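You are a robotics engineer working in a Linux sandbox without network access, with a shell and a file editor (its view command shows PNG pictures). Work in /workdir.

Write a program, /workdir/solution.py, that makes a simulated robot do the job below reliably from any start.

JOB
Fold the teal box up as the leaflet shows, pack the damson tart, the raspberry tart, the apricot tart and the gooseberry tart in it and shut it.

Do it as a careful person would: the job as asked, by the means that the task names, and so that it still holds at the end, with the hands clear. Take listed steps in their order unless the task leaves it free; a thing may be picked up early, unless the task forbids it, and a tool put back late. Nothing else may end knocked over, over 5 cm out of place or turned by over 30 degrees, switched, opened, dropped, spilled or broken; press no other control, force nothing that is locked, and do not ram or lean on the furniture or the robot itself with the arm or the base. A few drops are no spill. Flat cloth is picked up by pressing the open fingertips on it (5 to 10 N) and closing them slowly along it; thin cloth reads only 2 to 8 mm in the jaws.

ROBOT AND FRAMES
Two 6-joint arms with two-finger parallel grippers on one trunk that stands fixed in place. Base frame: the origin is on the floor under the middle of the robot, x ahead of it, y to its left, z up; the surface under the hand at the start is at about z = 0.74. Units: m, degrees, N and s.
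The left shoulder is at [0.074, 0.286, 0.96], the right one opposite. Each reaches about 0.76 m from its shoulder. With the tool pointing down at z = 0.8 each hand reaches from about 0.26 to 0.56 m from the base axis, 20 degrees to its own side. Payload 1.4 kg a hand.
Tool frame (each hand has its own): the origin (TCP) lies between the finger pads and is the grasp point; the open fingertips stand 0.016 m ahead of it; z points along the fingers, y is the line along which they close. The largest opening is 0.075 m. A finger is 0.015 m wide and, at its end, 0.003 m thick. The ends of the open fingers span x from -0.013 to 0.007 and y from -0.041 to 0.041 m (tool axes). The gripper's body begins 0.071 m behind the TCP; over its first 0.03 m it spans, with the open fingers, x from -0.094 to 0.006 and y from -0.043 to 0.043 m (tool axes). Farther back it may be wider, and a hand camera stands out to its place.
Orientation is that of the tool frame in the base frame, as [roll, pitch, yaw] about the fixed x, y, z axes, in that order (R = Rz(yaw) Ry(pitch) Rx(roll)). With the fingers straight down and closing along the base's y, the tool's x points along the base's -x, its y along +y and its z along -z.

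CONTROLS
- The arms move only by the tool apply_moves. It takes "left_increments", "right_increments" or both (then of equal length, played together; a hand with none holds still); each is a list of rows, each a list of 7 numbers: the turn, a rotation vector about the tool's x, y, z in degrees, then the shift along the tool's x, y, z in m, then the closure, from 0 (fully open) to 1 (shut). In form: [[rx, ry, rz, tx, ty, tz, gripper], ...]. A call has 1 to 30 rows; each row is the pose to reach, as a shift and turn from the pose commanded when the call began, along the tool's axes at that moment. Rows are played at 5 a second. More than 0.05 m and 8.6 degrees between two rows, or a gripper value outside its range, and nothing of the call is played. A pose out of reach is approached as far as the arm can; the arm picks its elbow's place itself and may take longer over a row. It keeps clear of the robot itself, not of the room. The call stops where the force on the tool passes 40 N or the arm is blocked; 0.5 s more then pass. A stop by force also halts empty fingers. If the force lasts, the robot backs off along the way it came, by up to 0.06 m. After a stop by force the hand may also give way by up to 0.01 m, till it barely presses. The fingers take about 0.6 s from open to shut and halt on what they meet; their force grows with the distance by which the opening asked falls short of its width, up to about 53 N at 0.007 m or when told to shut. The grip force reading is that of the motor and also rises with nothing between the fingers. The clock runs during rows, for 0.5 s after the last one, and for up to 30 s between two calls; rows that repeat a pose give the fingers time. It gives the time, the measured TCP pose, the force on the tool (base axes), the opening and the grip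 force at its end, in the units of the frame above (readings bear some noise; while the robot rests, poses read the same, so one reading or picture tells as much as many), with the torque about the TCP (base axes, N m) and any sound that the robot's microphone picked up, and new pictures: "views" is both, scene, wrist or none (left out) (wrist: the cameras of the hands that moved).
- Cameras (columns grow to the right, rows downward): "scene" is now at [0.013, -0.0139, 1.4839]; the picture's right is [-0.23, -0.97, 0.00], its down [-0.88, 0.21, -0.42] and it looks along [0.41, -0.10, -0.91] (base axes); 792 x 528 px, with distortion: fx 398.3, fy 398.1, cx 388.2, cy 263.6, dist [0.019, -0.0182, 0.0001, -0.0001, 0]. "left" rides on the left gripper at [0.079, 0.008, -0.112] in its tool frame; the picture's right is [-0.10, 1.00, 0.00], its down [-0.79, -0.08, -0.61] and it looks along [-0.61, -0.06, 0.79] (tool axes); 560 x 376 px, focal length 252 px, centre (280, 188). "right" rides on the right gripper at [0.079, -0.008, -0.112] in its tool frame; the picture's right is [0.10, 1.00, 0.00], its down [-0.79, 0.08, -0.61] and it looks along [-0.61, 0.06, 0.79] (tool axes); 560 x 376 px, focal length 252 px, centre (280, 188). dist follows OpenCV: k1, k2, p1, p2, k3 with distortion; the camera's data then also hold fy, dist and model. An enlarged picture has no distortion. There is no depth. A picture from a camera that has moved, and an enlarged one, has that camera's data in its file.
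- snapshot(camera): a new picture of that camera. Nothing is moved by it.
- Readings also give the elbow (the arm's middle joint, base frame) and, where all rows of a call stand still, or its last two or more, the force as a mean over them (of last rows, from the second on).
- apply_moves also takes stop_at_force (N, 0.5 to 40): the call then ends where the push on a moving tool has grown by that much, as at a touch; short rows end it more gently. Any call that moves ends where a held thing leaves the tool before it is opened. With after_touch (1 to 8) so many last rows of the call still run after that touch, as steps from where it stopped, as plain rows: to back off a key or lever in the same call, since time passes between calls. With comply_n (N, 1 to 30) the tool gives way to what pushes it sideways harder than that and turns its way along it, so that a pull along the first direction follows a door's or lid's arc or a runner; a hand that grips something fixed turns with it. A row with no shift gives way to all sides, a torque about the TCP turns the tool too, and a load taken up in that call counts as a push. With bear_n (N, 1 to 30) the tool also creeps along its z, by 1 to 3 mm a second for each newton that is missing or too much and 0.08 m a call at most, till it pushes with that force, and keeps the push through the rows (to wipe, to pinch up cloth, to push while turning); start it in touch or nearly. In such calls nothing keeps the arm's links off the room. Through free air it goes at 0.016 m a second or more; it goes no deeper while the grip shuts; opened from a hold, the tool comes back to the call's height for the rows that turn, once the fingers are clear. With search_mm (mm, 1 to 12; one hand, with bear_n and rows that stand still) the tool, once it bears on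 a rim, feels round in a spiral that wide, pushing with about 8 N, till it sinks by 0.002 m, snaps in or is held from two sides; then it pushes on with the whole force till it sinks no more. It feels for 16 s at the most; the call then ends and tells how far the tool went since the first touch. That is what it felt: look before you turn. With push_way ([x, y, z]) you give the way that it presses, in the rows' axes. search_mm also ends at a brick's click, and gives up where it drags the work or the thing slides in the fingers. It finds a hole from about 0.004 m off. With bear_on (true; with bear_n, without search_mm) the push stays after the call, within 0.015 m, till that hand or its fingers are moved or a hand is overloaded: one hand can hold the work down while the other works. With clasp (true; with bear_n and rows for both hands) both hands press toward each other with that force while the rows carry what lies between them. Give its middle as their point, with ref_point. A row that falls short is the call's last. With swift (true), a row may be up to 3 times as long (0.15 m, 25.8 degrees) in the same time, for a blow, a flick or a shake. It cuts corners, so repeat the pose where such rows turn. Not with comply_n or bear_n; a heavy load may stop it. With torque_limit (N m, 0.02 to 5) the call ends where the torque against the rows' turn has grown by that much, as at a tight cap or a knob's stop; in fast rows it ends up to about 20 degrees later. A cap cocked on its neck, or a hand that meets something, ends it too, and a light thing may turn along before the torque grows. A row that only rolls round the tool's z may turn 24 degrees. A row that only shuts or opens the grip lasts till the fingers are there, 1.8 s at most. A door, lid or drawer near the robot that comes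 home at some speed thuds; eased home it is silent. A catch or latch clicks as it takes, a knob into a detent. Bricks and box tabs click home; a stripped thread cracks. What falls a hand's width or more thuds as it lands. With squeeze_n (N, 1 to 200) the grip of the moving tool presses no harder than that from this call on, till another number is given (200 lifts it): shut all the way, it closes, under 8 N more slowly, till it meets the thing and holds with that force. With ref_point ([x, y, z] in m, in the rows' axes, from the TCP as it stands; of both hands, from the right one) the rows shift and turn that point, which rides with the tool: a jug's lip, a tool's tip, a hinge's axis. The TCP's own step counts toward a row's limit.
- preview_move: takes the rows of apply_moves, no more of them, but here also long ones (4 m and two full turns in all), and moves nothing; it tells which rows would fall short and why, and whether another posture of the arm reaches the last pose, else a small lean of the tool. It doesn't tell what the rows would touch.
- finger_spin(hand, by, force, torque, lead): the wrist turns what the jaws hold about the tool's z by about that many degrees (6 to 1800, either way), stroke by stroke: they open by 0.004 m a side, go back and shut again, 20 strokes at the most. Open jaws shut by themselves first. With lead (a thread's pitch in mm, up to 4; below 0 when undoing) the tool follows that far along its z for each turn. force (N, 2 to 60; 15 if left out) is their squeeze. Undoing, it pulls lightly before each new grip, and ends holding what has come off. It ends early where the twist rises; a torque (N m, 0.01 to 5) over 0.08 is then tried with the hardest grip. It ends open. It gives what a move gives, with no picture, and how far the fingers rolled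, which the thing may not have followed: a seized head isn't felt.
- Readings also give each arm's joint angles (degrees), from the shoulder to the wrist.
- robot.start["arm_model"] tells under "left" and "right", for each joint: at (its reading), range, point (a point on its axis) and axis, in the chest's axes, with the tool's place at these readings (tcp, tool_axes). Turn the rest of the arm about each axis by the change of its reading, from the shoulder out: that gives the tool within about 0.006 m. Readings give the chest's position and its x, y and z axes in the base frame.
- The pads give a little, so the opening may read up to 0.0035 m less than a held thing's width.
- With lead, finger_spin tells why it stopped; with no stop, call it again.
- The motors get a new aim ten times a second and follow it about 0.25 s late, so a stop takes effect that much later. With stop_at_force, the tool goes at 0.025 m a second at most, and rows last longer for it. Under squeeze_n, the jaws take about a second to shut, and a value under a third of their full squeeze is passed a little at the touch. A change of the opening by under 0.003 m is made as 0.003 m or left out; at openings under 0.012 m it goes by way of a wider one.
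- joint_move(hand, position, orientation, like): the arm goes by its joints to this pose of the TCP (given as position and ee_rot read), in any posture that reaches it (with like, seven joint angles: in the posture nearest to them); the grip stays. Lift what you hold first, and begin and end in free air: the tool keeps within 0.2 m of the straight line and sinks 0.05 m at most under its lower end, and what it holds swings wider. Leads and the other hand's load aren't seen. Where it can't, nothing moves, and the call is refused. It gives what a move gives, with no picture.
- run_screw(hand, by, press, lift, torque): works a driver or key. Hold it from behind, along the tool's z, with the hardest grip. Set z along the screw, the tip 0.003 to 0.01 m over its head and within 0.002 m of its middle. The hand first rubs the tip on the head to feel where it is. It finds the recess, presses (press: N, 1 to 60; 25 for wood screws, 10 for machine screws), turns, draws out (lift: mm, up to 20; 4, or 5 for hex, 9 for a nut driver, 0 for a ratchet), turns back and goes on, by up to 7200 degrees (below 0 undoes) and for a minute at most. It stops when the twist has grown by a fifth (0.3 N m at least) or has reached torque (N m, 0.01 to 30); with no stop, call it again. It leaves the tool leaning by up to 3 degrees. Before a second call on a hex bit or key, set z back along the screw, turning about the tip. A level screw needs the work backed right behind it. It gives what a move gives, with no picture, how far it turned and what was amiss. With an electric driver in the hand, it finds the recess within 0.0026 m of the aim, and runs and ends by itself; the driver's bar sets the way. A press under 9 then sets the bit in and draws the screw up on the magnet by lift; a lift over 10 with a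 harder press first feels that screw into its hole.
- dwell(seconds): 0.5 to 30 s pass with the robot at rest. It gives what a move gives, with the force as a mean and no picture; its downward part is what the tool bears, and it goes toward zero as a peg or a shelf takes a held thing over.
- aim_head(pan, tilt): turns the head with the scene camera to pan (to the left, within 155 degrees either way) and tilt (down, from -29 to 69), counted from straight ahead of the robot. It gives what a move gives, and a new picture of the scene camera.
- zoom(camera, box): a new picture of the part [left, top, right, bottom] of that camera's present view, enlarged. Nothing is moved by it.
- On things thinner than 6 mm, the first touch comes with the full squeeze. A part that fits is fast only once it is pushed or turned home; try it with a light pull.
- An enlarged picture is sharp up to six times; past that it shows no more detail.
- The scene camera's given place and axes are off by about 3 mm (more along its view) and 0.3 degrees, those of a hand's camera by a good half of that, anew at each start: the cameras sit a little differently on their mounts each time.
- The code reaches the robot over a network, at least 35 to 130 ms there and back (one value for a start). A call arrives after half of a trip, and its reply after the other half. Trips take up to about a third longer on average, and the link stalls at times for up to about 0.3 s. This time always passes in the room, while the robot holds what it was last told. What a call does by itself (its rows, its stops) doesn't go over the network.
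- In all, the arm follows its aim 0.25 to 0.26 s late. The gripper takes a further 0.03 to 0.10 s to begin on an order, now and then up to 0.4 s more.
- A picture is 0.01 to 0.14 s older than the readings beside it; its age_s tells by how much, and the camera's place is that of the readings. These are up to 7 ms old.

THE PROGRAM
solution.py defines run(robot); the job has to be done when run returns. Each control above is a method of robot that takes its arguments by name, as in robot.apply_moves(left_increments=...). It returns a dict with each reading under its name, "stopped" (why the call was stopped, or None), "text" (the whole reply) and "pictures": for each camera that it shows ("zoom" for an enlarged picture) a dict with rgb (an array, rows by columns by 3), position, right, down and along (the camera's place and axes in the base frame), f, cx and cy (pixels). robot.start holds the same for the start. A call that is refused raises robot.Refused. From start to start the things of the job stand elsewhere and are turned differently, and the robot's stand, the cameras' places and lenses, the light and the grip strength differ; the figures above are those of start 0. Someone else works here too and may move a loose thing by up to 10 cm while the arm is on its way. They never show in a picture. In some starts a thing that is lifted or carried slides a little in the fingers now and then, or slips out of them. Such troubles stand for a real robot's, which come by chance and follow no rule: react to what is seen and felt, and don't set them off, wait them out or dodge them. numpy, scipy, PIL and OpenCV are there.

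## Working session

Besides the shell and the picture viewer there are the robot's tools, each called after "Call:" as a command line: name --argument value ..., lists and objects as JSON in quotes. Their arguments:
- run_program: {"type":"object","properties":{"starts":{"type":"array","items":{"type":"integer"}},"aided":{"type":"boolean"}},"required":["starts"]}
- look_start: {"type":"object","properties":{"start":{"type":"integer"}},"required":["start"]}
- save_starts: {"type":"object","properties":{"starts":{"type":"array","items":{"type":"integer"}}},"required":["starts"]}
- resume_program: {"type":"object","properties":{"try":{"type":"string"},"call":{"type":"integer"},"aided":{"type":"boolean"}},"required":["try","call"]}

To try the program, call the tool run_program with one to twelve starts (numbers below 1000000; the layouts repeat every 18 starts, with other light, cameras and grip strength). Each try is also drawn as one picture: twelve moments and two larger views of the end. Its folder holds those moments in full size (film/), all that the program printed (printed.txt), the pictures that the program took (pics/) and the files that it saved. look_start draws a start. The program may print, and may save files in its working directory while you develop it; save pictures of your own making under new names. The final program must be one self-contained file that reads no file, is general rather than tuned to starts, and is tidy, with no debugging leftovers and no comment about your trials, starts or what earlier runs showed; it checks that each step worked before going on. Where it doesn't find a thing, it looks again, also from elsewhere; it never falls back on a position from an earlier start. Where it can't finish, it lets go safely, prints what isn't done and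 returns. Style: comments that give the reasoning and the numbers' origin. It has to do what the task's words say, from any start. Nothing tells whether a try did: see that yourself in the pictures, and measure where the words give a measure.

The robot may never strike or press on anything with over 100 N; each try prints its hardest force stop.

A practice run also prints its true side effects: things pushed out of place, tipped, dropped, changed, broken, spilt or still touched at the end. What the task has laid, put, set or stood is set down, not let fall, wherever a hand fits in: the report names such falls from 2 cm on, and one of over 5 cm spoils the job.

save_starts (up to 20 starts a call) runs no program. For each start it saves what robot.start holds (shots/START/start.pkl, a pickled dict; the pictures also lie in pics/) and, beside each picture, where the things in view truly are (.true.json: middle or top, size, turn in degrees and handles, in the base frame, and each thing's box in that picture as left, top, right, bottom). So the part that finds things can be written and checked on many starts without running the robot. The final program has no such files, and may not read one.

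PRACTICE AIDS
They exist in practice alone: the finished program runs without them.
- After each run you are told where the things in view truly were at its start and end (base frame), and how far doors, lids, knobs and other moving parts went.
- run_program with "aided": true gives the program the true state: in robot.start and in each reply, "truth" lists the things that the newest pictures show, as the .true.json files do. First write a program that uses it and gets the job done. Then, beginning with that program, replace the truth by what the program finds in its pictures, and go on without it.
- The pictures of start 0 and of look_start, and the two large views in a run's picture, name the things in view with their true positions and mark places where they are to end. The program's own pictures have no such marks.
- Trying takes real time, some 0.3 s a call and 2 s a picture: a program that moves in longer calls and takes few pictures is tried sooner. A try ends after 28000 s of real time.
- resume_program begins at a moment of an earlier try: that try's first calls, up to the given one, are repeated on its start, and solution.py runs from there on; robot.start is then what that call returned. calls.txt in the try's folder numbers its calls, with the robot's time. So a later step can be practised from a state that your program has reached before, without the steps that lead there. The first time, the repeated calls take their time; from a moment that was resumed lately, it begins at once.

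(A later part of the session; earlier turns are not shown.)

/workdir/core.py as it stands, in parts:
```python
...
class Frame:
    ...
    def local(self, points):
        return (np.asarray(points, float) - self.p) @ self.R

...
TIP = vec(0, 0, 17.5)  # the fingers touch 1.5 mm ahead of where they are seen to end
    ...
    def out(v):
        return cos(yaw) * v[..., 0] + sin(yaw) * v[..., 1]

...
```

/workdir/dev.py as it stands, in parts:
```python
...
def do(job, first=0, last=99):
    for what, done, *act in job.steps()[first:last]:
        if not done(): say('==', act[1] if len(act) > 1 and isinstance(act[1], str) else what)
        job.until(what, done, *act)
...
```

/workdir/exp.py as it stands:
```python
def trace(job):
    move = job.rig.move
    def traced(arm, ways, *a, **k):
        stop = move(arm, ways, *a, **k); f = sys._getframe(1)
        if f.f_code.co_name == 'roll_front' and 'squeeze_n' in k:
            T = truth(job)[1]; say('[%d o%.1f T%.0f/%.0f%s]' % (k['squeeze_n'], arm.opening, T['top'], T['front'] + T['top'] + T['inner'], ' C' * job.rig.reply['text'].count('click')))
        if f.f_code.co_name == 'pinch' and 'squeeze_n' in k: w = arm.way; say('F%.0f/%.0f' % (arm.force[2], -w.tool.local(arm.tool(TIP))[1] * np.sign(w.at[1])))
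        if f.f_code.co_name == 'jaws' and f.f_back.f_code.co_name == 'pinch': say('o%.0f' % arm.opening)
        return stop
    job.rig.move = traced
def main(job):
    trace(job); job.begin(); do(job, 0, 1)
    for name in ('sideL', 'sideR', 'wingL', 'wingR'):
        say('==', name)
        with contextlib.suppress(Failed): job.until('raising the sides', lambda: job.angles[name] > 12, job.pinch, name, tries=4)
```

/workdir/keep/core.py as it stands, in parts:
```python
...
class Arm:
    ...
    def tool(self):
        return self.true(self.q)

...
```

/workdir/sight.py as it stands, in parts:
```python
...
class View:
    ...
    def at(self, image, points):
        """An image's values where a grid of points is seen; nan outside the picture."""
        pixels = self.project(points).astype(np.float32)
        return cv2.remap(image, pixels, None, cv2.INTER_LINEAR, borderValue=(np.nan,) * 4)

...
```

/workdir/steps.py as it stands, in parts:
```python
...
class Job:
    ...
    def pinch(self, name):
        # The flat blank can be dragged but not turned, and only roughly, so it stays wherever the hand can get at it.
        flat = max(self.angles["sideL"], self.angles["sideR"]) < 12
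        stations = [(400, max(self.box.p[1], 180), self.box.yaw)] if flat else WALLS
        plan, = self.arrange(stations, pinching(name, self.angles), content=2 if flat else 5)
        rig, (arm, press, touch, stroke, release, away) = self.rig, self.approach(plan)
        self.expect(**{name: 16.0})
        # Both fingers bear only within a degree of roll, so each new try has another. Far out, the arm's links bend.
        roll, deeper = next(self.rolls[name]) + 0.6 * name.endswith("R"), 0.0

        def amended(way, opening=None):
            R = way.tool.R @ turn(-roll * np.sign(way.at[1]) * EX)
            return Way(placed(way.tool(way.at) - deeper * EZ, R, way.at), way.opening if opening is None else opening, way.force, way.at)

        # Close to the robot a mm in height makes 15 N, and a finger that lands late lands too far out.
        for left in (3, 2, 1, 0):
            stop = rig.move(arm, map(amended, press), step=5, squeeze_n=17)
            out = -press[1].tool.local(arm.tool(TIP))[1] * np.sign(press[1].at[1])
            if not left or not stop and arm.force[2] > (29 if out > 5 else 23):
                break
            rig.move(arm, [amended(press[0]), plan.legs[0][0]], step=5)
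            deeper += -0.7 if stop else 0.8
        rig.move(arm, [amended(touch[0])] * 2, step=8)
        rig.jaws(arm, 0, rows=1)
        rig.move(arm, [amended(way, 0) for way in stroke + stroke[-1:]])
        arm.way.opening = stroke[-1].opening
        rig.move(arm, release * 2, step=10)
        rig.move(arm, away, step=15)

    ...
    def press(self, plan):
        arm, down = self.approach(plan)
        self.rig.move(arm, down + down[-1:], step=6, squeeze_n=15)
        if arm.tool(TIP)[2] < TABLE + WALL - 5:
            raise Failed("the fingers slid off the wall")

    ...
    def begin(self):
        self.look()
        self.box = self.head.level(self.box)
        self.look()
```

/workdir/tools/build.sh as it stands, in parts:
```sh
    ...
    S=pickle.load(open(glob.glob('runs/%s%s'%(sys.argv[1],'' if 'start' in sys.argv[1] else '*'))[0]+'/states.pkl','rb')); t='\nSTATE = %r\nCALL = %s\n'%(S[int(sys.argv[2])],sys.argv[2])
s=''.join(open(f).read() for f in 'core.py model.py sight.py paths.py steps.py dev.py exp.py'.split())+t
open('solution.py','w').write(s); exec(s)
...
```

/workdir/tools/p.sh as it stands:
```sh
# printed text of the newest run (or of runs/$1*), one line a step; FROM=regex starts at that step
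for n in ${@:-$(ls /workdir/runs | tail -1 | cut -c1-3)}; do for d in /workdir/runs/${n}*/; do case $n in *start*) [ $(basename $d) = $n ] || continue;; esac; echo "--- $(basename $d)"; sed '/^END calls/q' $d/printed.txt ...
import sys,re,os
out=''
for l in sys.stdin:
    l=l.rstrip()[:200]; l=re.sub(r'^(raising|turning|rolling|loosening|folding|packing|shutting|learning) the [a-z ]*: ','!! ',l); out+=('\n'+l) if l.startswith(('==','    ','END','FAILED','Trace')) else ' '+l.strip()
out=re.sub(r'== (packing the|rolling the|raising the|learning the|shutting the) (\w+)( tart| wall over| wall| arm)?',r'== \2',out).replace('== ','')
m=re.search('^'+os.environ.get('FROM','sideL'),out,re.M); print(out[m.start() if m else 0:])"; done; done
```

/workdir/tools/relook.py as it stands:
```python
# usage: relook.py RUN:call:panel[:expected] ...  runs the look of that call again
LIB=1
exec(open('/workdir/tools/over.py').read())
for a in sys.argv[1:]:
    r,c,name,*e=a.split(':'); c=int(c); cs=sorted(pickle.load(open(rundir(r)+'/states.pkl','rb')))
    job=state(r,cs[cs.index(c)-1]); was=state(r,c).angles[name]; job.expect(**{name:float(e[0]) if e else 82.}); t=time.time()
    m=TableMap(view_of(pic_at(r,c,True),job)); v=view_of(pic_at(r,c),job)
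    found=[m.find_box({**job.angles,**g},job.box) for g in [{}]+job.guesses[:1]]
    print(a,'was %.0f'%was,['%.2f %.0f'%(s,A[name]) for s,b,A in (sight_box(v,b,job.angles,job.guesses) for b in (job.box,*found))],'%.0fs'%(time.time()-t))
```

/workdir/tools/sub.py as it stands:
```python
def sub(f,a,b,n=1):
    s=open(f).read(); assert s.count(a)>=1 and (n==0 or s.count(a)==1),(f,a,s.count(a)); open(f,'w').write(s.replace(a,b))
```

Call:
run_program --starts '[42,47,70,57]' --aided true

```text
start 42: the program ran to its end; ended at 349 s after 151 calls; force stops 0; side effects: none; picture: runs/078_start42/film.png
truly, at the start (base frame, m): teal box middle [0.347, 0.221, 0.741], turned -36.0 degrees; damson tart middle [0.572, -0.27, 0.761], turned 91.0 degrees; teal box inside top [0.348, 0.222, 0.743], turned -36.0 degrees; raspberry tart middle [0.57, -0.186, 0.761], turned 114.0 degrees; apricot tart middle [0.482, -0.272, 0.761], turned 137.0 degrees; gooseberry tart middle [0.48, -0.188, 0.761], turned 160.0 degrees; teal box wall top middle [0.265, 0.109, 0.741], turned to -0.0 degrees (shut 90.0, open 0.0); teal box inner wall middle [0.249, 0.088, 0.741], turned to 0.0 degrees (shut 90.0, open 0.0); teal box front wall middle [0.282, 0.132, 0.741], turned to -0.0 degrees (shut 90.0, open 0.0); teal box right front ear middle [0.366, 0.068, 0.741], turned to -0.0 degrees (shut 90.0, open 0.0); teal box left front ear middle [0.195, 0.193, 0.741], turned to -0.0 degrees (shut 90.0, open 0.0); teal box right side middle [0.432, 0.158, 0.741], turned to 0.0 degrees (shut 90.0, open 0.0); teal box left side middle [0.262, 0.283, 0.741], turned to 0.0 degrees (shut 90.0, open 0.0); teal box back wall middle [0.413, 0.31, 0.741], turned to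 -0.0 degrees (shut 90.0, open 0.0); teal box right back ear middle [0.497, 0.247, 0.741], turned to 0.0 degrees (shut 90.0, open 0.0); teal box left back ear middle [0.327, 0.372, 0.741], turned to 0.0 degrees (shut 90.0, open 0.0)
truly, at the end (base frame, m): teal box middle [0.325, 0.245, 0.742], turned -36.0 degrees; damson tart middle [0.572, -0.27, 0.761], turned 91.0 degrees; teal box inside top [0.326, 0.247, 0.743], turned -36.0 degrees; raspberry tart middle [0.57, -0.186, 0.761], turned 114.0 degrees; apricot tart middle [0.482, -0.272, 0.761], turned 137.0 degrees; gooseberry tart middle [0.48, -0.188, 0.761], turned 160.0 degrees; teal box left lid wing middle [0.377, 0.479, 0.747], turned to 18.2 degrees (shut 90.0, open 0.0); teal box left back ear middle [0.305, 0.396, 0.748], turned to 0.0 degrees (shut 90.0, open 0.0); teal box left side middle [0.24, 0.307, 0.748], turned to 15.6 degrees (shut 90.0, open 0.0); teal box lid middle [0.451, 0.421, 0.741], turned to 0.0 degrees (shut 90.0, open 0.0); teal box lid flap middle [0.511, 0.502, 0.742], turned to 0.1 degrees (shut 90.0, open 0.0); teal box back wall middle [0.39, 0.335, 0.742], turned to -0.0 degrees (shut 90.0, open 0.0)
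truly, parts that move: teal box wall top turns from 90 (shut) to 0 (open) degrees: -0 at the start, -0 to -0 on the way, 0 at the end; teal box inner wall turns from 90 (shut) to 0 (open) degrees: 0 at the start, 0 to 0 on the way, -0 at the end; teal box front wall turns from 90 (shut) to 0 (open) degrees: -0 at the start, -0 to 0.3 on the way, 0.3 at the end; teal box right front ear turns from 90 (shut) to 0 (open) degrees: -0 at the start, -0 to 0.2 on the way, 0.2 at the end; teal box left front ear turns from 90 (shut) to 0 (open) degrees: -0 at the start, -0 to -0 on the way, 0 at the end; teal box right side turns from 90 (shut) to 0 (open) degrees: 0 at the start, 0 to 39.6 on the way, 15.9 at the end; teal box left side turns from 90 (shut) to 0 (open) degrees: 0 at the start, 0 to 15.6 on the way, 15.6 at the end; teal box back wall turns from 90 (shut) to 0 (open) degrees: -0 at the start, -0.1 to 0.1 on the way, -0 at the end






































































































































































































































































































































































































































































































































































































































































































































































































































































































































































































































































































































































































































































































































































































































































































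





























































































































































































































































































































































































































































































































































































































































































































































































































































































































































































































































#151 s91 (323 246 -36) wingR=19

start 47: the program ran to its end; ended at 367 s after 156 calls; force stops 0; side effects: none; picture: runs/078_start47/film.png
truly, at the start (base frame, m): teal box middle [0.344, 0.268, 0.741], turned -15.0 degrees; damson tart middle [0.503, -0.049, 0.761], turned -169.0 degrees; teal box inside top [0.345, 0.27, 0.743], turned -15.0 degrees; raspberry tart middle [0.421, -0.064, 0.761], turned -146.0 degrees; apricot tart middle [0.52, -0.137, 0.761], turned -123.0 degrees; gooseberry tart middle [0.437, -0.153, 0.761], turned -100.0 degrees; teal box front wall middle [0.316, 0.161, 0.741], turned to -0.0 degrees (shut 90.0, open 0.0); teal box wall top middle [0.309, 0.134, 0.741], turned to -0.0 degrees (shut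 90.0, open 0.0); teal box right front ear middle [0.417, 0.132, 0.741], turned to -0.0 degrees (shut 90.0, open 0.0); teal box inner wall middle [0.302, 0.108, 0.741], turned to 0.0 degrees (shut 90.0, open 0.0); teal box right side middle [0.446, 0.241, 0.741], turned to 0.0 degrees (shut 90.0, open 0.0); teal box left front ear middle [0.213, 0.186, 0.741], turned to -0.0 degrees (shut 90.0, open 0.0); teal box left side middle [0.242, 0.295, 0.741], turned to 0.0 degrees (shut 90.0, open 0.0); teal box back wall middle [0.373, 0.375, 0.741], turned to -0.0 degrees (shut 90.0, open 0.0); teal box right back ear middle [0.474, 0.347, 0.741], turned to 0.0 degrees (shut 90.0, open 0.0); teal box left back ear middle [0.27, 0.402, 0.741], turned to 0.0 degrees (shut 90.0, open 0.0)
truly, at the end (base frame, m): teal box middle [0.383, 0.255, 0.742], turned -12.0 degrees; damson tart middle [0.503, -0.049, 0.761], turned -169.0 degrees; teal box inside top [0.383, 0.257, 0.743], turned -12.0 degrees; raspberry tart middle [0.421, -0.064, 0.761], turned -146.0 degrees; apricot tart middle [0.52, -0.137, 0.761], turned -123.0 degrees; gooseberry tart middle [0.437, -0.153, 0.761], turned -100.0 degrees; teal box left lid wing middle [0.337, 0.49, 0.745], turned to 11.8 degrees (shut 90.0, open 0.0); teal box left back ear middle [0.305, 0.385, 0.748], turned to 1.1 degrees (shut 90.0, open 0.0); teal box lid flap middle [0.451, 0.565, 0.742], turned to 0.1 degrees (shut 90.0, open 0.0); teal box lid middle [0.43, 0.466, 0.741], turned to 0.0 degrees (shut 90.0, open 0.0); wooden peg middle [0.3, -0.92, 0.748], turned -75.0 degrees
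truly, parts that move: teal box front wall turns from 90 (shut) to 0 (open) degrees: -0 at the start, -0 to 0.1 on the way, 0.1 at the end; teal box wall top turns from 90 (shut) to 0 (open) degrees: -0 at the start, -0 to -0 on the way, -0 at the end; teal box right front ear turns from 90 (shut) to 0 (open) degrees: -0 at the start, -0 to -0 on the way, 0 at the end; teal box inner wall turns from 90 (shut) to 0 (open) degrees: 0 at the start, 0 to 0 on the way, -0 at the end; teal box right side turns from 90 (shut) to 0 (open) degrees: 0 at the start, 0 to 14.7 on the way, 14.7 at the end; teal box left front ear turns from 90 (shut) to 0 (open) degrees: -0 at the start, -0 to -0 on the way, 0 at the end; teal box left side turns from 90 (shut) to 0 (open) degrees: 0 at the start, -0.1 to 15.2 on the way, 15.2 at the end; teal box back wall turns from 90 (shut) to 0 (open) degrees: -0 at the start, -0.1 to 0.1 on the way, -0 at the end





































































































































































































































































































































































































































































































































































































































































































































































































































































































































































































































































































































































































































































































































































































































































































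






























































































































































































































































































































































































































































































































































































































































































































































































































































































































































































































































#156 s98 (380 252 -13) wingR=16

start 70: the program ran to its end; ended at 291 s after 125 calls; force stops 0; side effects: none; picture: runs/078_start70/film.png
truly, at the start (base frame, m): teal box middle [0.35, 0.087, 0.741], turned 52.0 degrees; damson tart middle [0.505, -0.209, 0.761], turned 157.0 degrees; teal box inside top [0.349, 0.088, 0.743], turned 52.0 degrees; raspberry tart middle [0.427, -0.176, 0.761], turned -180.0 degrees; apricot tart middle [0.47, -0.292, 0.761], turned -157.0 degrees; gooseberry tart middle [0.392, -0.259, 0.761], turned -134.0 degrees; teal box back wall middle [0.262, 0.154, 0.741], turned to -0.0 degrees (shut 90.0, open 0.0); teal box left side middle [0.285, 0.003, 0.741], turned to 0.0 degrees (shut 90.0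, open 0.0); teal box right side middle [0.415, 0.17, 0.741], turned to -0.0 degrees (shut 90.0, open 0.0); teal box front wall middle [0.438, 0.019, 0.741], turned to -0.0 degrees (shut 90.0, open 0.0); teal box left back ear middle [0.198, 0.07, 0.741], turned to 0.0 degrees (shut 90.0, open 0.0); teal box right back ear middle [0.327, 0.237, 0.741], turned to 0.0 degrees (shut 90.0, open 0.0); teal box wall top middle [0.459, 0.002, 0.741], turned to 0.0 degrees (shut 90.0, open 0.0); teal box left front ear middle [0.375, -0.066, 0.741], turned to -0.0 degrees (shut 90.0, open 0.0); teal box right front ear middle [0.503, 0.101, 0.741], turned to -0.0 degrees (shut 90.0, open 0.0); cooling board middle [0.449, -0.234, 0.746], turned 157.0 degrees
truly, at the end (base frame, m): teal box middle [0.38, 0.248, 0.742], turned 12.0 degrees; damson tart middle [0.505, -0.209, 0.761], turned 157.0 degrees; teal box inside top [0.379, 0.25, 0.743], turned 12.0 degrees; raspberry tart middle [0.427, -0.176, 0.761], turned -180.0 degrees; apricot tart middle [0.47, -0.292, 0.761], turned -157.0 degrees; gooseberry tart middle [0.392, -0.259, 0.761], turned -134.0 degrees; teal box lid flap middle [0.312, 0.558, 0.742], turned to 0.1 degrees (shut 90.0, open 0.0); teal box left lid wing middle [0.24, 0.442, 0.746], turned to 12.8 degrees (shut 90.0, open 0.0); teal box lid middle [0.334, 0.459, 0.741], turned to 0.0 degrees (shut 90.0, open 0.0); teal box right lid wing middle [0.426, 0.483, 0.747], turned to 15.8 degrees (shut 90.0, open 0.0); teal box left back ear middle [0.255, 0.334, 0.75], turned to -0.0 degrees (shut 90.0, open 0.0); teal box back wall middle [0.356, 0.356, 0.742], turned to -0.0 degrees (shut 90.0, open 0.0)
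truly, parts that move: teal box back wall turns from 90 (shut) to 0 (open) degrees: -0 at the start, -0.1 to 0.8 on the way, -0 at the end; teal box left side turns from 90 (shut) to 0 (open) degrees: 0 at the start, 0 to 44.1 on the way, 21.6 at the end; teal box right side turns from 90 (shut) to 0 (open) degrees: -0 at the start, -0 to 39 on the way, 15 at the end; teal box front wall turns from 90 (shut) to 0 (open) degrees: -0 at the start, -0 to 0.4 on the way, 0.1 at the end; teal box left back ear turns from 90 (shut) to 0 (open) degrees: 0 at the start, 0 to 0 on the way, -0 at the end; teal box right back ear turns from 90 (shut) to 0 (open) degrees: 0 at the start, 0 to 0.1 on the way, 0 at the end; teal box wall top turns from 90 (shut) to 0 (open) degrees: 0 at the start, 0 to 0 on the way, -0 at the end; teal box left front ear turns from 90 (shut) to 0 (open) degrees: -0 at the start, -0 to -0 on the way, -0 at the end











































































































































































































































































































































































































































































































































































































































































































































































































































































































































































































































































































































































































































































































































































































































































































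

























































































































































































































































































































































































































































































































































































































































































































































































































































































































































































































































#125 s97 (381 243 12) wingR=17

start 57: the program ran to its end; ended at 296 s after 132 calls; force stops 0; side effects: none; picture: runs/078_start57/film.png
truly, at the start (base frame, m): teal box middle [0.518, 0.296, 0.741], turned -12.0 degrees; damson tart middle [0.489, -0.148, 0.761], turned 27.0 degrees; teal box inside top [0.518, 0.298, 0.743], turned -12.0 degrees; raspberry tart middle [0.564, -0.11, 0.761], turned 50.0 degrees; apricot tart middle [0.449, -0.068, 0.761], turned 73.0 degrees; gooseberry tart middle [0.524, -0.03, 0.761], turned 96.0 degrees; teal box left front ear middle [0.391, 0.209, 0.741], turned to -0.0 degrees (shut 90.0, open 0.0); teal box left side middle [0.415, 0.318, 0.741], turned to 0.0 degrees (shut 90.0, open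 0.0); teal box front wall middle [0.495, 0.188, 0.741], turned to -0.0 degrees (shut 90.0, open 0.0); teal box wall top middle [0.489, 0.161, 0.741], turned to -0.0 degrees (shut 90.0, open 0.0); teal box inner wall middle [0.483, 0.135, 0.741], turned to 0.0 degrees (shut 90.0, open 0.0); teal box left back ear middle [0.438, 0.426, 0.741], turned to 0.0 degrees (shut 90.0, open 0.0); teal box back wall middle [0.541, 0.404, 0.741], turned to -0.0 degrees (shut 90.0, open 0.0); teal box right front ear middle [0.598, 0.164, 0.741], turned to -0.0 degrees (shut 90.0, open 0.0); teal box right side middle [0.621, 0.274, 0.741], turned to 0.0 degrees (shut 90.0, open 0.0); teal box left lid wing middle [0.471, 0.531, 0.741], turned to 0.0 degrees (shut 90.0, open 0.0)
truly, at the end (base frame, m): teal box middle [0.377, 0.246, 0.742], turned -18.0 degrees; damson tart middle [0.489, -0.148, 0.761], turned 27.0 degrees; teal box inside top [0.377, 0.248, 0.743], turned -18.0 degrees; raspberry tart middle [0.564, -0.11, 0.761], turned 50.0 degrees; apricot tart middle [0.449, -0.068, 0.761], turned 73.0 degrees; gooseberry tart middle [0.524, -0.03, 0.761], turned 96.0 degrees; teal box left lid wing middle [0.356, 0.484, 0.747], turned to 17.7 degrees (shut 90.0, open 0.0); teal box left back ear middle [0.312, 0.384, 0.747], turned to 0.0 degrees (shut 90.0, open 0.0); teal box lid flap middle [0.477, 0.547, 0.742], turned to 0.1 degrees (shut 90.0, open 0.0); teal box lid middle [0.445, 0.451, 0.741], turned to 0.0 degrees (shut 90.0, open 0.0)
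truly, parts that move: teal box left front ear turns from 90 (shut) to 0 (open) degrees: -0 at the start, -0 to 0.1 on the way, 0 at the end; teal box left side turns from 90 (shut) to 0 (open) degrees: 0 at the start, 0 to 35.8 on the way, 13.3 at the end; teal box front wall turns from 90 (shut) to 0 (open) degrees: -0 at the start, -0 to 0.1 on the way, 0 at the end; teal box wall top turns from 90 (shut) to 0 (open) degrees: -0 at the start, -0 to -0 on the way, -0 at the end; teal box inner wall turns from 90 (shut) to 0 (open) degrees: 0 at the start, 0 to 0 on the way, -0 at the end; teal box left back ear turns from 90 (shut) to 0 (open) degrees: 0 at the start, 0 to 0 on the way, 0 at the end; teal box back wall turns from 90 (shut) to 0 (open) degrees: -0 at the start, -0.1 to -0 on the way, -0 at the end; teal box right front ear turns from 90 (shut) to 0 (open) degrees: -0 at the start, -0 to -0 on the way, 0 at the end













































































































































































































































































































































































































































































































































































































































































































































































































































































































































































































































































































































































































































































































































































































































































































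






















































































































































































































































































































































































































































































































































































































































































































































































































































































































































































































































#132 s95 (378 246 -18) wingR=15
```

```bash
cd /workdir && sh tools/p.sh | sed 's/ (left hand): force//g' | cut -c1-420
```

```text
--- 078_start42
sideL pinch l7 F17/9 F20/6 F20/7 F25/5 o60 #73 s91 (351 219 -36) sideL=15
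sideR pinch l8 F24/1 o56 #87 s90 (343 226 -36) sideR=6 pinch l8 F24/1 o50 #101 s91 (331 239 -36) sideR=10 pinch l8 F22/1 F22/1 F22/1 F26/-0 o58 #121 s90 (322 247 -36) sideR=17
wingL pinch l8 F25/7 F24/6 F25/7 F26/5 o54 #139 s90 (322 246 -36) wingL=18
wingR pinch l8 F26/2 o60 #151 s91 (323 246 -36) wingR=19
END calls 151 real 488s
--- 078_start47
sideL pinch l7 F12/3 F14/3 F20/-9 F21/-9 o0 #75 s98 (364 258 -15) pinch l8 F20/9 F21/3 F19/1 F22/-2 o54 #95 s98 (382 251 -13) pinch l8 F23/9 F23/7 F24/10 F29/10 o58 #115 s97 (385 250 -13) sideL=15
sideR pinch l8 F29/-3 o57 #128 s97 (382 252 -13) sideR=15
wingL pinch l8 F28/7 F28/7 F30/7 o52 #144 s98 (381 252 -13) wingL=12
wingR pinch l6 F29/-1 o50 #156 s98 (380 252 -13) wingR=16
END calls 156 real 509s
--- 078_start57
sideL pinch l2 F26/10 F30/11 o59 #70 s93 (525 296 -11) sideL=14
sideR ->(360 240 10) #80 s95 (402 259 -17) pinch l8 F29/-2 o56 #93 s96 (397 262 -17) sideR=17
wingL pinch l7 F28/6 F28/6 F29/6 o52 #109 s97 (397 260 -18) wingL=18
wingR ->(360 240 10) #120 s94 (376 247 -18) pinch l7 F30/1 o50 #132 s95 (378 246 -18) wingR=15
END calls 132 real 421s
--- 078_start70
sideL pinch l8 F27/2 o59 #70 s85 (355 88 53) sideL=16
sideR pinch l8 F26/3 o58 #84 s85 (352 85 52) sideR=15
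wingL ->(360 240 10) #99 s97 (381 244 11) sideL=22 pinch l8 F24/6 F24/5 o49 #113 s98 (384 244 11) wingL=13
wingR pinch l8 F27/-1 o51 #125 s97 (381 243 12) wingR=17
END calls 125 real 394s
```

```bash
cd /workdir && python3 - <<'E'
exec(open('/workdir/tools/sub.py').read())
sub('steps.py','''        # Close to the robot a mm in height makes 15 N, and a finger that lands late lands too far out.
        for left in (3, 2, 1, 0):
''','''        # Close to the robot the arm is stiff, so that a small error in height takes much of the press.
        for tries in (3, 2, 1, 0):
''')
sub('steps.py','''            out = -press[1].tool.local(arm.tool(TIP))[1] * np.sign(press[1].at[1])
            if not left or not stop and arm.force[2] > (29 if out > 5 else 23):
''','''            if not tries or not stop and arm.force[2] > 24:
''')
sub('steps.py','deeper += -0.7 if stop else 0.8','deeper += -0.7 if stop else 1.0')
s=open('exp.py').read(); s=s[:s.index('def main')]+'def main(job):\n    trace(job); job.begin(); do(job)\n'; open('exp.py','w').write(s)
E
sh tools/build.sh; cp core.py model.py sight.py paths.py steps.py main.py dev.py exp.py keep/c11/
```

```text
(no output)
```

Call:
run_program --starts '[1,41,45,50,67,69]' --aided true

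```text
start 1: the program ran to its end; ended at 1735 s after 646 calls; force stops 0; side effects: none; picture: runs/079_start1/film.png
truly, at the start (base frame, m): teal box middle [0.476, 0.154, 0.741], turned -13.0 degrees; damson tart middle [0.311, -0.085, 0.761], turned -101.0 degrees; teal box inside top [0.476, 0.156, 0.743], turned -13.0 degrees; raspberry tart middle [0.295, -0.167, 0.761], turned -78.0 degrees; apricot tart middle [0.4, -0.103, 0.761], turned -55.0 degrees; gooseberry tart middle [0.383, -0.185, 0.761], turned -32.0 degrees; cooling board middle [0.347, -0.135, 0.746], turned -101.0 degrees; teal box left front ear middle [0.348, 0.067, 0.741], turned to -0.0 degrees (shut 90.0, open 0.0); teal box left side middle [0.373, 0.177, 0.741], turned to 0.0 degrees (shut 90.0, open 0.0); teal box front wall middle [0.451, 0.046, 0.741], turned to -0.0 degrees (shut 90.0, open 0.0); teal box wall top middle [0.445, 0.019, 0.741], turned to -0.0 degrees (shut 90.0, open 0.0); teal box inner wall middle [0.44, -0.007, 0.741], turned to 0.0 degrees (shut 90.0, open 0.0); teal box left back ear middle [0.397, 0.285, 0.741], turned to 0.0 degrees (shut 90.0, open 0.0); teal box back wall middle [0.5, 0.262, 0.741], turned to -0.0 degrees (shut 90.0, open 0.0); teal box right front ear middle [0.554, 0.021, 0.741], turned to -0.0 degrees (shut 90.0, open 0.0); teal box right side middle [0.579, 0.131, 0.741], turned to 0.0 degrees (shut 90.0, open 0.0)
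truly, at the end (base frame, m): teal box middle [0.428, 0.135, 0.741], turned 15.0 degrees; damson tart middle [0.401, 0.091, 0.752], turned -160.0 degrees; teal box inside top [0.428, 0.136, 0.743], turned 15.0 degrees; raspberry tart middle [0.384, 0.157, 0.752], turned -106.0 degrees; apricot tart middle [0.472, 0.115, 0.752], turned -99.0 degrees; gooseberry tart middle [0.452, 0.178, 0.752], turned -16.0 degrees
truly, parts that move: teal box left front ear turns from 90 (shut) to 0 (open) degrees: -0 at the start, -0.4 to 147.2 on the way, 89.6 at the end; teal box left side turns from 90 (shut) to 0 (open) degrees: 0 at the start, 0 to 132.7 on the way, 89.4 at the end; teal box front wall turns from 90 (shut) to 0 (open) degrees: -0 at the start, -0 to 91.2 on the way, 89.4 at the end; teal box wall top turns from 90 (shut) to 0 (open) degrees: -0 at the start, -0 to 96.6 on the way, 84 at the end; teal box inner wall turns from 90 (shut) to 0 (open) degrees: 0 at the start, 0 to 105.1 on the way, 95.1 at the end; teal box left back ear turns from 90 (shut) to 0 (open) degrees: 0 at the start, 0 to 150 on the way, 87.5 at the end; teal box back wall turns from 90 (shut) to 0 (open) degrees: -0 at the start, -0.9 to 90.5 on the way, 87.4 at the end; teal box right front ear turns from 90 (shut) to 0 (open) degrees: -0 at the start, -1 to 146.2 on the way, 89.6 at the end


































































































































































































































































































































































































































































































































































































































































































































































































































































































































































































































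




























































































































































































































































































































































































































































































































































































































































































































































































































































































































































































































































































































































































































































































































































































































































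es/imgproc/src/imgwarp.cpp:1703: error: (-215:Assertion failed) !_map1.empty() in function 'remap'

start 41: the program ran to its end; ended at 1709 s after 602 calls; force stops 0; side effects: none; picture: runs/079_start41/film.png
truly, at the start (base frame, m): teal box middle [0.426, 0.081, 0.741], turned -25.0 degrees; damson tart middle [0.359, -0.348, 0.761], turned 38.0 degrees; teal box inside top [0.427, 0.083, 0.743], turned -25.0 degrees; raspberry tart middle [0.425, -0.296, 0.761], turned 61.0 degrees; apricot tart middle [0.304, -0.276, 0.761], turned 84.0 degrees; gooseberry tart middle [0.37, -0.225, 0.761], turned 107.0 degrees; teal box left front ear middle [0.283, 0.024, 0.741], turned to -0.0 degrees (shut 90.0, open 0.0); cooling board middle [0.364, -0.286, 0.746], turned 38.0 degrees; teal box front wall middle [0.38, -0.019, 0.741], turned to -0.0 degrees (shut 90.0, open 0.0); teal box wall top middle [0.368, -0.044, 0.741], turned to -0.0 degrees (shut 90.0, open 0.0); teal box left side middle [0.331, 0.126, 0.741], turned to 0.0 degrees (shut 90.0, open 0.0); teal box inner wall middle [0.357, -0.069, 0.741], turned to 0.0 degrees (shut 90.0, open 0.0); teal box right front ear middle [0.475, -0.065, 0.741], turned to -0.0 degrees (shut 90.0, open 0.0); teal box left back ear middle [0.377, 0.226, 0.741], turned to 0.0 degrees (shut 90.0, open 0.0); teal box right side middle [0.522, 0.037, 0.741], turned to 0.0 degrees (shut 90.0, open 0.0); teal box back wall middle [0.473, 0.182, 0.741], turned to -0.0 degrees (shut 90.0, open 0.0)
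truly, at the end (base frame, m): teal box middle [0.429, 0.141, 0.741], turned 15.0 degrees; damson tart middle [0.45, 0.183, 0.752], turned 39.0 degrees; raspberry tart middle [0.469, 0.116, 0.752], turned 46.0 degrees; apricot tart middle [0.385, 0.163, 0.752], turned 69.0 degrees; gooseberry tart middle [0.403, 0.097, 0.752], turned 92.0 degrees
truly, parts that move: teal box left front ear turns from 90 (shut) to 0 (open) degrees: -0 at the start, -0.5 to 148.5 on the way, 89.6 at the end; teal box front wall turns from 90 (shut) to 0 (open) degrees: -0 at the start, -0 to 90.8 on the way, 89.4 at the end; teal box wall top turns from 90 (shut) to 0 (open) degrees: -0 at the start, -0 to 97.6 on the way, 85.9 at the end; teal box left side turns from 90 (shut) to 0 (open) degrees: 0 at the start, 0 to 132 on the way, 89.8 at the end; teal box inner wall turns from 90 (shut) to 0 (open) degrees: 0 at the start, 0 to 105.1 on the way, 93.2 at the end; teal box right front ear turns from 90 (shut) to 0 (open) degrees: -0 at the start, -0.7 to 148.1 on the way, 89.6 at the end; teal box left back ear turns from 90 (shut) to 0 (open) degrees: 0 at the start, -0.2 to 150.2 on the way, 87.8 at the end; teal box right side turns from 90 (shut) to 0 (open) degrees: 0 at the start, 0 to 133.9 on the way, 89.5 at the end




































































































































































































































































































































































































































































































































































































































































































































































































































































































































































































































































































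


















































































































































































































































































































































































































































































































































































































































































































































































































































































































































































































































































































































































































































































































































































































































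#602 s95 (426 138 15) back=88 lid=93 flap=90

start 45: the program ran to its end; ended at 1618 s after 603 calls; force stops 0; side effects: none; picture: runs/079_start45/film.png
truly, at the start (base frame, m): teal box middle [0.341, 0.189, 0.741], turned 35.0 degrees; damson tart middle [0.388, -0.19, 0.761], turned -64.0 degrees; teal box inside top [0.34, 0.191, 0.743], turned 35.0 degrees; raspberry tart middle [0.424, -0.266, 0.761], turned -41.0 degrees; apricot tart middle [0.469, -0.151, 0.761], turned -18.0 degrees; gooseberry tart middle [0.505, -0.227, 0.761], turned 5.0 degrees; teal box left side middle [0.254, 0.129, 0.741], turned to 0.0 degrees (shut 90.0, open 0.0); teal box left front ear middle [0.318, 0.037, 0.741], turned to -0.0 degrees (shut 90.0, open 0.0); teal box front wall middle [0.404, 0.098, 0.741], turned to -0.0 degrees (shut 90.0, open 0.0); teal box wall top middle [0.42, 0.076, 0.741], turned to -0.0 degrees (shut 90.0, open 0.0); teal box left back ear middle [0.192, 0.22, 0.741], turned to 0.0 degrees (shut 90.0, open 0.0); teal box inner wall middle [0.435, 0.053, 0.741], turned to 0.0 degrees (shut 90.0, open 0.0); teal box back wall middle [0.278, 0.28, 0.741], turned to -0.0 degrees (shut 90.0, open 0.0); cooling board middle [0.446, -0.209, 0.746], turned -64.0 degrees; teal box right side middle [0.428, 0.249, 0.741], turned to -0.0 degrees (shut 90.0, open 0.0); teal box right front ear middle [0.492, 0.157, 0.741], turned to -0.0 degrees (shut 90.0, open 0.0)
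truly, at the end (base frame, m): teal box middle [0.42, 0.142, 0.741], turned 15.0 degrees; damson tart middle [0.441, 0.183, 0.752], turned -49.0 degrees; teal box inside top [0.419, 0.144, 0.743], turned 15.0 degrees; raspberry tart middle [0.46, 0.117, 0.752], turned -56.0 degrees; apricot tart middle [0.375, 0.167, 0.752], turned -3.0 degrees; gooseberry tart middle [0.396, 0.098, 0.752], turned 48.0 degrees
truly, parts that move: teal box left side turns from 90 (shut) to 0 (open) degrees: 0 at the start, 0 to 131.9 on the way, 89.7 at the end; teal box left front ear turns from 90 (shut) to 0 (open) degrees: -0 at the start, -0.4 to 148.3 on the way, 89.6 at the end; teal box front wall turns from 90 (shut) to 0 (open) degrees: -0 at the start, -0 to 90.8 on the way, 89.4 at the end; teal box wall top turns from 90 (shut) to 0 (open) degrees: -0 at the start, -0 to 97.8 on the way, 85.6 at the end; teal box left back ear turns from 90 (shut) to 0 (open) degrees: 0 at the start, -0.1 to 149.1 on the way, 87.1 at the end; teal box inner wall turns from 90 (shut) to 0 (open) degrees: 0 at the start, 0 to 106.8 on the way, 93.5 at the end; teal box back wall turns from 90 (shut) to 0 (open) degrees: -0 at the start, -1 to 90.5 on the way, 87.4 at the end; teal box right side turns from 90 (shut) to 0 (open) degrees: -0 at the start, -0 to 133.6 on the way, 89.5 at the end








































































































































































































































































































































































































































































































































































































































































































































































































































































































































































































































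














































































































































































































































































































































































































































































































































































































































































































































































































































































































































































































































































































































































































































































































































































































































































































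#603 s94 (423 137 15) back=87 lid=93 flap=90

start 50: the program ran to its end; ended at 1604 s after 595 calls; force stops 0; side effects: none; picture: runs/079_start50/film.png
truly, at the start (base frame, m): teal box middle [0.468, 0.136, 0.741], turned -23.0 degrees; damson tart middle [0.483, -0.315, 0.761], turned 43.0 degrees; teal box inside top [0.469, 0.138, 0.743], turned -23.0 degrees; raspberry tart middle [0.544, -0.257, 0.761], turned 66.0 degrees; apricot tart middle [0.422, -0.249, 0.761], turned 89.0 degrees; gooseberry tart middle [0.483, -0.192, 0.761], turned 112.0 degrees; teal box left front ear middle [0.327, 0.074, 0.742], turned to -0.0 degrees (shut 90.0, open 0.0); teal box left side middle [0.371, 0.178, 0.741], turned to 0.0 degrees (shut 90.0, open 0.0); teal box wall top middle [0.414, 0.009, 0.741], turned to -0.0 degrees (shut 90.0, open 0.0); teal box inner wall middle [0.403, -0.016, 0.741], turned to -0.0 degrees (shut 90.0, open 0.0); teal box front wall middle [0.424, 0.034, 0.741], turned to -0.0 degrees (shut 90.0, open 0.0); cooling board middle [0.483, -0.253, 0.746], turned 43.0 degrees; teal box left back ear middle [0.414, 0.279, 0.741], turned to 0.0 degrees (shut 90.0, open 0.0); teal box right front ear middle [0.521, -0.009, 0.741], turned to -0.0 degrees (shut 90.0, open 0.0); teal box right side middle [0.565, 0.095, 0.741], turned to -0.0 degrees (shut 90.0, open 0.0); teal box back wall middle [0.511, 0.238, 0.742], turned to 0.0 degrees (shut 90.0, open 0.0)
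truly, at the end (base frame, m): teal box middle [0.42, 0.137, 0.741], turned 15.0 degrees; damson tart middle [0.441, 0.18, 0.752], turned 57.0 degrees; teal box inside top [0.42, 0.139, 0.743], turned 15.0 degrees; apricot tart middle [0.459, 0.113, 0.752], turned 76.0 degrees; gooseberry tart middle [0.396, 0.094, 0.752], turned 157.0 degrees
truly, parts that move: teal box left front ear turns from 90 (shut) to 0 (open) degrees: -0 at the start, -0 to 149 on the way, 89.6 at the end; teal box left side turns from 90 (shut) to 0 (open) degrees: 0 at the start, 0 to 131.7 on the way, 89.4 at the end; teal box wall top turns from 90 (shut) to 0 (open) degrees: -0 at the start, -0 to 96.1 on the way, 84.6 at the end; teal box inner wall turns from 90 (shut) to 0 (open) degrees: -0 at the start, -0 to 105.7 on the way, 94.5 at the end; teal box front wall turns from 90 (shut) to 0 (open) degrees: -0 at the start, -0 to 90.9 on the way, 89.4 at the end; teal box left back ear turns from 90 (shut) to 0 (open) degrees: 0 at the start, -0.7 to 149.6 on the way, 87.4 at the end; teal box right front ear turns from 90 (shut) to 0 (open) degrees: -0 at the start, -0.4 to 147.7 on the way, 89.6 at the end; teal box right side turns from 90 (shut) to 0 (open) degrees: -0 at the start, -0 to 133.1 on the way, 89.3 at the end





































































































































































































































































































































































































































































































































































































































































































































































































































































































































































































































































































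

















































































































































































































































































































































































































































































































































































































































































































































































































































































































































































































































































































































































































































































































































































































































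#595 s96 (425 136 15) back=87 lid=97 flap=91

start 67: the program ran to its end; ended at 1721 s after 658 calls; force stops 0; side effects: none; picture: runs/079_start67/film.png
truly, at the start (base frame, m): teal box middle [0.408, 0.082, 0.741], turned 13.0 degrees; damson tart middle [0.442, -0.299, 0.761], turned 137.0 degrees; teal box inside top [0.408, 0.083, 0.743], turned 13.0 degrees; raspberry tart middle [0.381, -0.241, 0.761], turned 160.0 degrees; apricot tart middle [0.38, -0.364, 0.761], turned -177.0 degrees; gooseberry tart middle [0.319, -0.307, 0.761], turned -154.0 degrees; teal box left front ear middle [0.331, -0.052, 0.741], turned to -0.0 degrees (shut 90.0, open 0.0); teal box left side middle [0.305, 0.058, 0.741], turned to 0.0 degrees (shut 90.0, open 0.0); cooling board middle [0.38, -0.303, 0.746], turned 137.0 degrees; teal box front wall middle [0.433, -0.026, 0.741], turned to -0.0 degrees (shut 90.0, open 0.0); teal box wall top middle [0.439, -0.053, 0.741], turned to -0.0 degrees (shut 90.0, open 0.0); teal box inner wall middle [0.445, -0.079, 0.741], turned to 0.0 degrees (shut 90.0, open 0.0); teal box left back ear middle [0.28, 0.165, 0.741], turned to 0.0 degrees (shut 90.0, open 0.0); teal box back wall middle [0.383, 0.19, 0.741], turned to -0.0 degrees (shut 90.0, open 0.0); teal box right front ear middle [0.536, -0.004, 0.741], turned to -0.0 degrees (shut 90.0, open 0.0); teal box right side middle [0.511, 0.106, 0.741], turned to 0.0 degrees (shut 90.0, open 0.0)
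truly, at the end (base frame, m): teal box middle [0.431, 0.142, 0.741], turned 15.0 degrees; damson tart middle [0.45, 0.184, 0.752], turned 137.0 degrees; teal box inside top [0.43, 0.143, 0.743], turned 15.0 degrees; raspberry tart middle [0.381, -0.241, 0.761], turned 160.0 degrees; apricot tart middle [0.38, -0.364, 0.761], turned -177.0 degrees; gooseberry tart middle [0.319, -0.307, 0.761], turned -154.0 degrees; teal box lid flap middle [0.359, 0.403, 0.858], turned to 71.5 degrees (shut 90.0, open 0.0); teal box left lid wing middle [0.303, 0.31, 0.82], turned to 85.6 degrees (shut 90.0, open 0.0); teal box lid middle [0.377, 0.336, 0.802], turned to -1.3 degrees (shut 90.0, open 0.0)
truly, parts that move: teal box left front ear turns from 90 (shut) to 0 (open) degrees: -0 at the start, -0.9 to 148.5 on the way, 89.6 at the end; teal box left side turns from 90 (shut) to 0 (open) degrees: 0 at the start, 0 to 133.3 on the way, 89.1 at the end; teal box front wall turns from 90 (shut) to 0 (open) degrees: -0 at the start, -0 to 90.9 on the way, 89.4 at the end; teal box wall top turns from 90 (shut) to 0 (open) degrees: -0 at the start, -0 to 97.2 on the way, 83.4 at the end; teal box inner wall turns from 90 (shut) to 0 (open) degrees: 0 at the start, 0 to 106.7 on the way, 95.6 at the end; teal box left back ear turns from 90 (shut) to 0 (open) degrees: 0 at the start, -0.6 to 149.4 on the way, 87.3 at the end; teal box back wall turns from 90 (shut) to 0 (open) degrees: -0 at the start, -0.5 to 77.9 on the way, 28.5 at the end; teal box right front ear turns from 90 (shut) to 0 (open) degrees: -0 at the start, -0.1 to 146.8 on the way, 89.6 at the end

































































































































































































































































































































































































































































































































































































































































































































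
































































































































































































































































































































































































































































































































































































































































































































































































































































































































































































































































































































































































































































































































































































































































































































































































































































































































































































































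FAILED packing the raspberry tart

start 69: the program ran to its end; ended at 359 s after 159 calls; force stops 0; side effects: none; picture: runs/079_start69/film.png
truly, at the start (base frame, m): teal box middle [0.328, 0.155, 0.741], turned -5.0 degrees; damson tart middle [0.567, -0.12, 0.761], turned 84.0 degrees; teal box inside top [0.328, 0.157, 0.743], turned -5.0 degrees; raspberry tart middle [0.576, -0.036, 0.761], turned 107.0 degrees; apricot tart middle [0.477, -0.11, 0.761], turned 130.0 degrees; gooseberry tart middle [0.487, -0.026, 0.761], turned 153.0 degrees; teal box front wall middle [0.318, 0.045, 0.741], turned to -0.0 degrees (shut 90.0, open 0.0); teal box wall top middle [0.316, 0.018, 0.741], turned to -0.0 degrees (shut 90.0, open 0.0); teal box left side middle [0.222, 0.164, 0.741], turned to 0.0 degrees (shut 90.0, open 0.0); teal box left front ear middle [0.213, 0.052, 0.741], turned to -0.0 degrees (shut 90.0, open 0.0); teal box inner wall middle [0.314, -0.009, 0.741], turned to 0.0 degrees (shut 90.0, open 0.0); teal box right side middle [0.433, 0.147, 0.741], turned to 0.0 degrees (shut 90.0, open 0.0); teal box right front ear middle [0.424, 0.035, 0.741], turned to -0.0 degrees (shut 90.0, open 0.0); teal box back wall middle [0.337, 0.266, 0.741], turned to -0.0 degrees (shut 90.0, open 0.0); teal box left back ear middle [0.232, 0.274, 0.741], turned to 0.0 degrees (shut 90.0, open 0.0); teal box right back ear middle [0.442, 0.256, 0.741], turned to 0.0 degrees (shut 90.0, open 0.0)
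truly, at the end (base frame, m): teal box middle [0.392, 0.233, 0.742], turned -2.0 degrees; damson tart middle [0.567, -0.12, 0.761], turned 84.0 degrees; teal box inside top [0.392, 0.235, 0.743], turned -2.0 degrees; raspberry tart middle [0.576, -0.036, 0.761], turned 107.0 degrees; apricot tart middle [0.477, -0.11, 0.761], turned 130.0 degrees; gooseberry tart middle [0.487, -0.026, 0.761], turned 153.0 degrees; teal box left lid wing middle [0.303, 0.455, 0.742], turned to 0.0 degrees (shut 90.0, open 0.0); teal box lid flap middle [0.402, 0.55, 0.741], turned to 0.0 degrees (shut 90.0, open 0.0); teal box lid middle [0.399, 0.449, 0.741], turned to -0.0 degrees (shut 90.0, open 0.0); teal box left back ear middle [0.291, 0.347, 0.747], turned to 0.0 degrees (shut 90.0, open 0.0); wooden peg middle [0.3, -0.92, 0.748], turned -75.0 degrees
truly, parts that move: teal box front wall turns from 90 (shut) to 0 (open) degrees: -0 at the start, -0 to 0.1 on the way, 0 at the end; teal box wall top turns from 90 (shut) to 0 (open) degrees: -0 at the start, -0 to -0 on the way, -0 at the end; teal box left side turns from 90 (shut) to 0 (open) degrees: 0 at the start, 0 to 13.4 on the way, 13.4 at the end; teal box left front ear turns from 90 (shut) to 0 (open) degrees: -0 at the start, -0 to -0 on the way, 0 at the end; teal box inner wall turns from 90 (shut) to 0 (open) degrees: 0 at the start, 0 to 0 on the way, -0 at the end; teal box right side turns from 90 (shut) to 0 (open) degrees: 0 at the start, 0 to 0 on the way, 0 at the end; teal box right front ear turns from 90 (shut) to 0 (open) degrees: -0 at the start, -0 to 0.2 on the way, 0.2 at the end; teal box back wall turns from 90 (shut) to 0 (open) degrees: -0 at the start, -0 to -0 on the way, -0 at the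 end



























































































































































































































































































































































































































































































































































































































































































































































































































































































































































































































































































































































































































































































































































































































































































































































































































































































































































































































































































































































































































































































































































































































































































































































































































































































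















































































FAILED raising the sides
```

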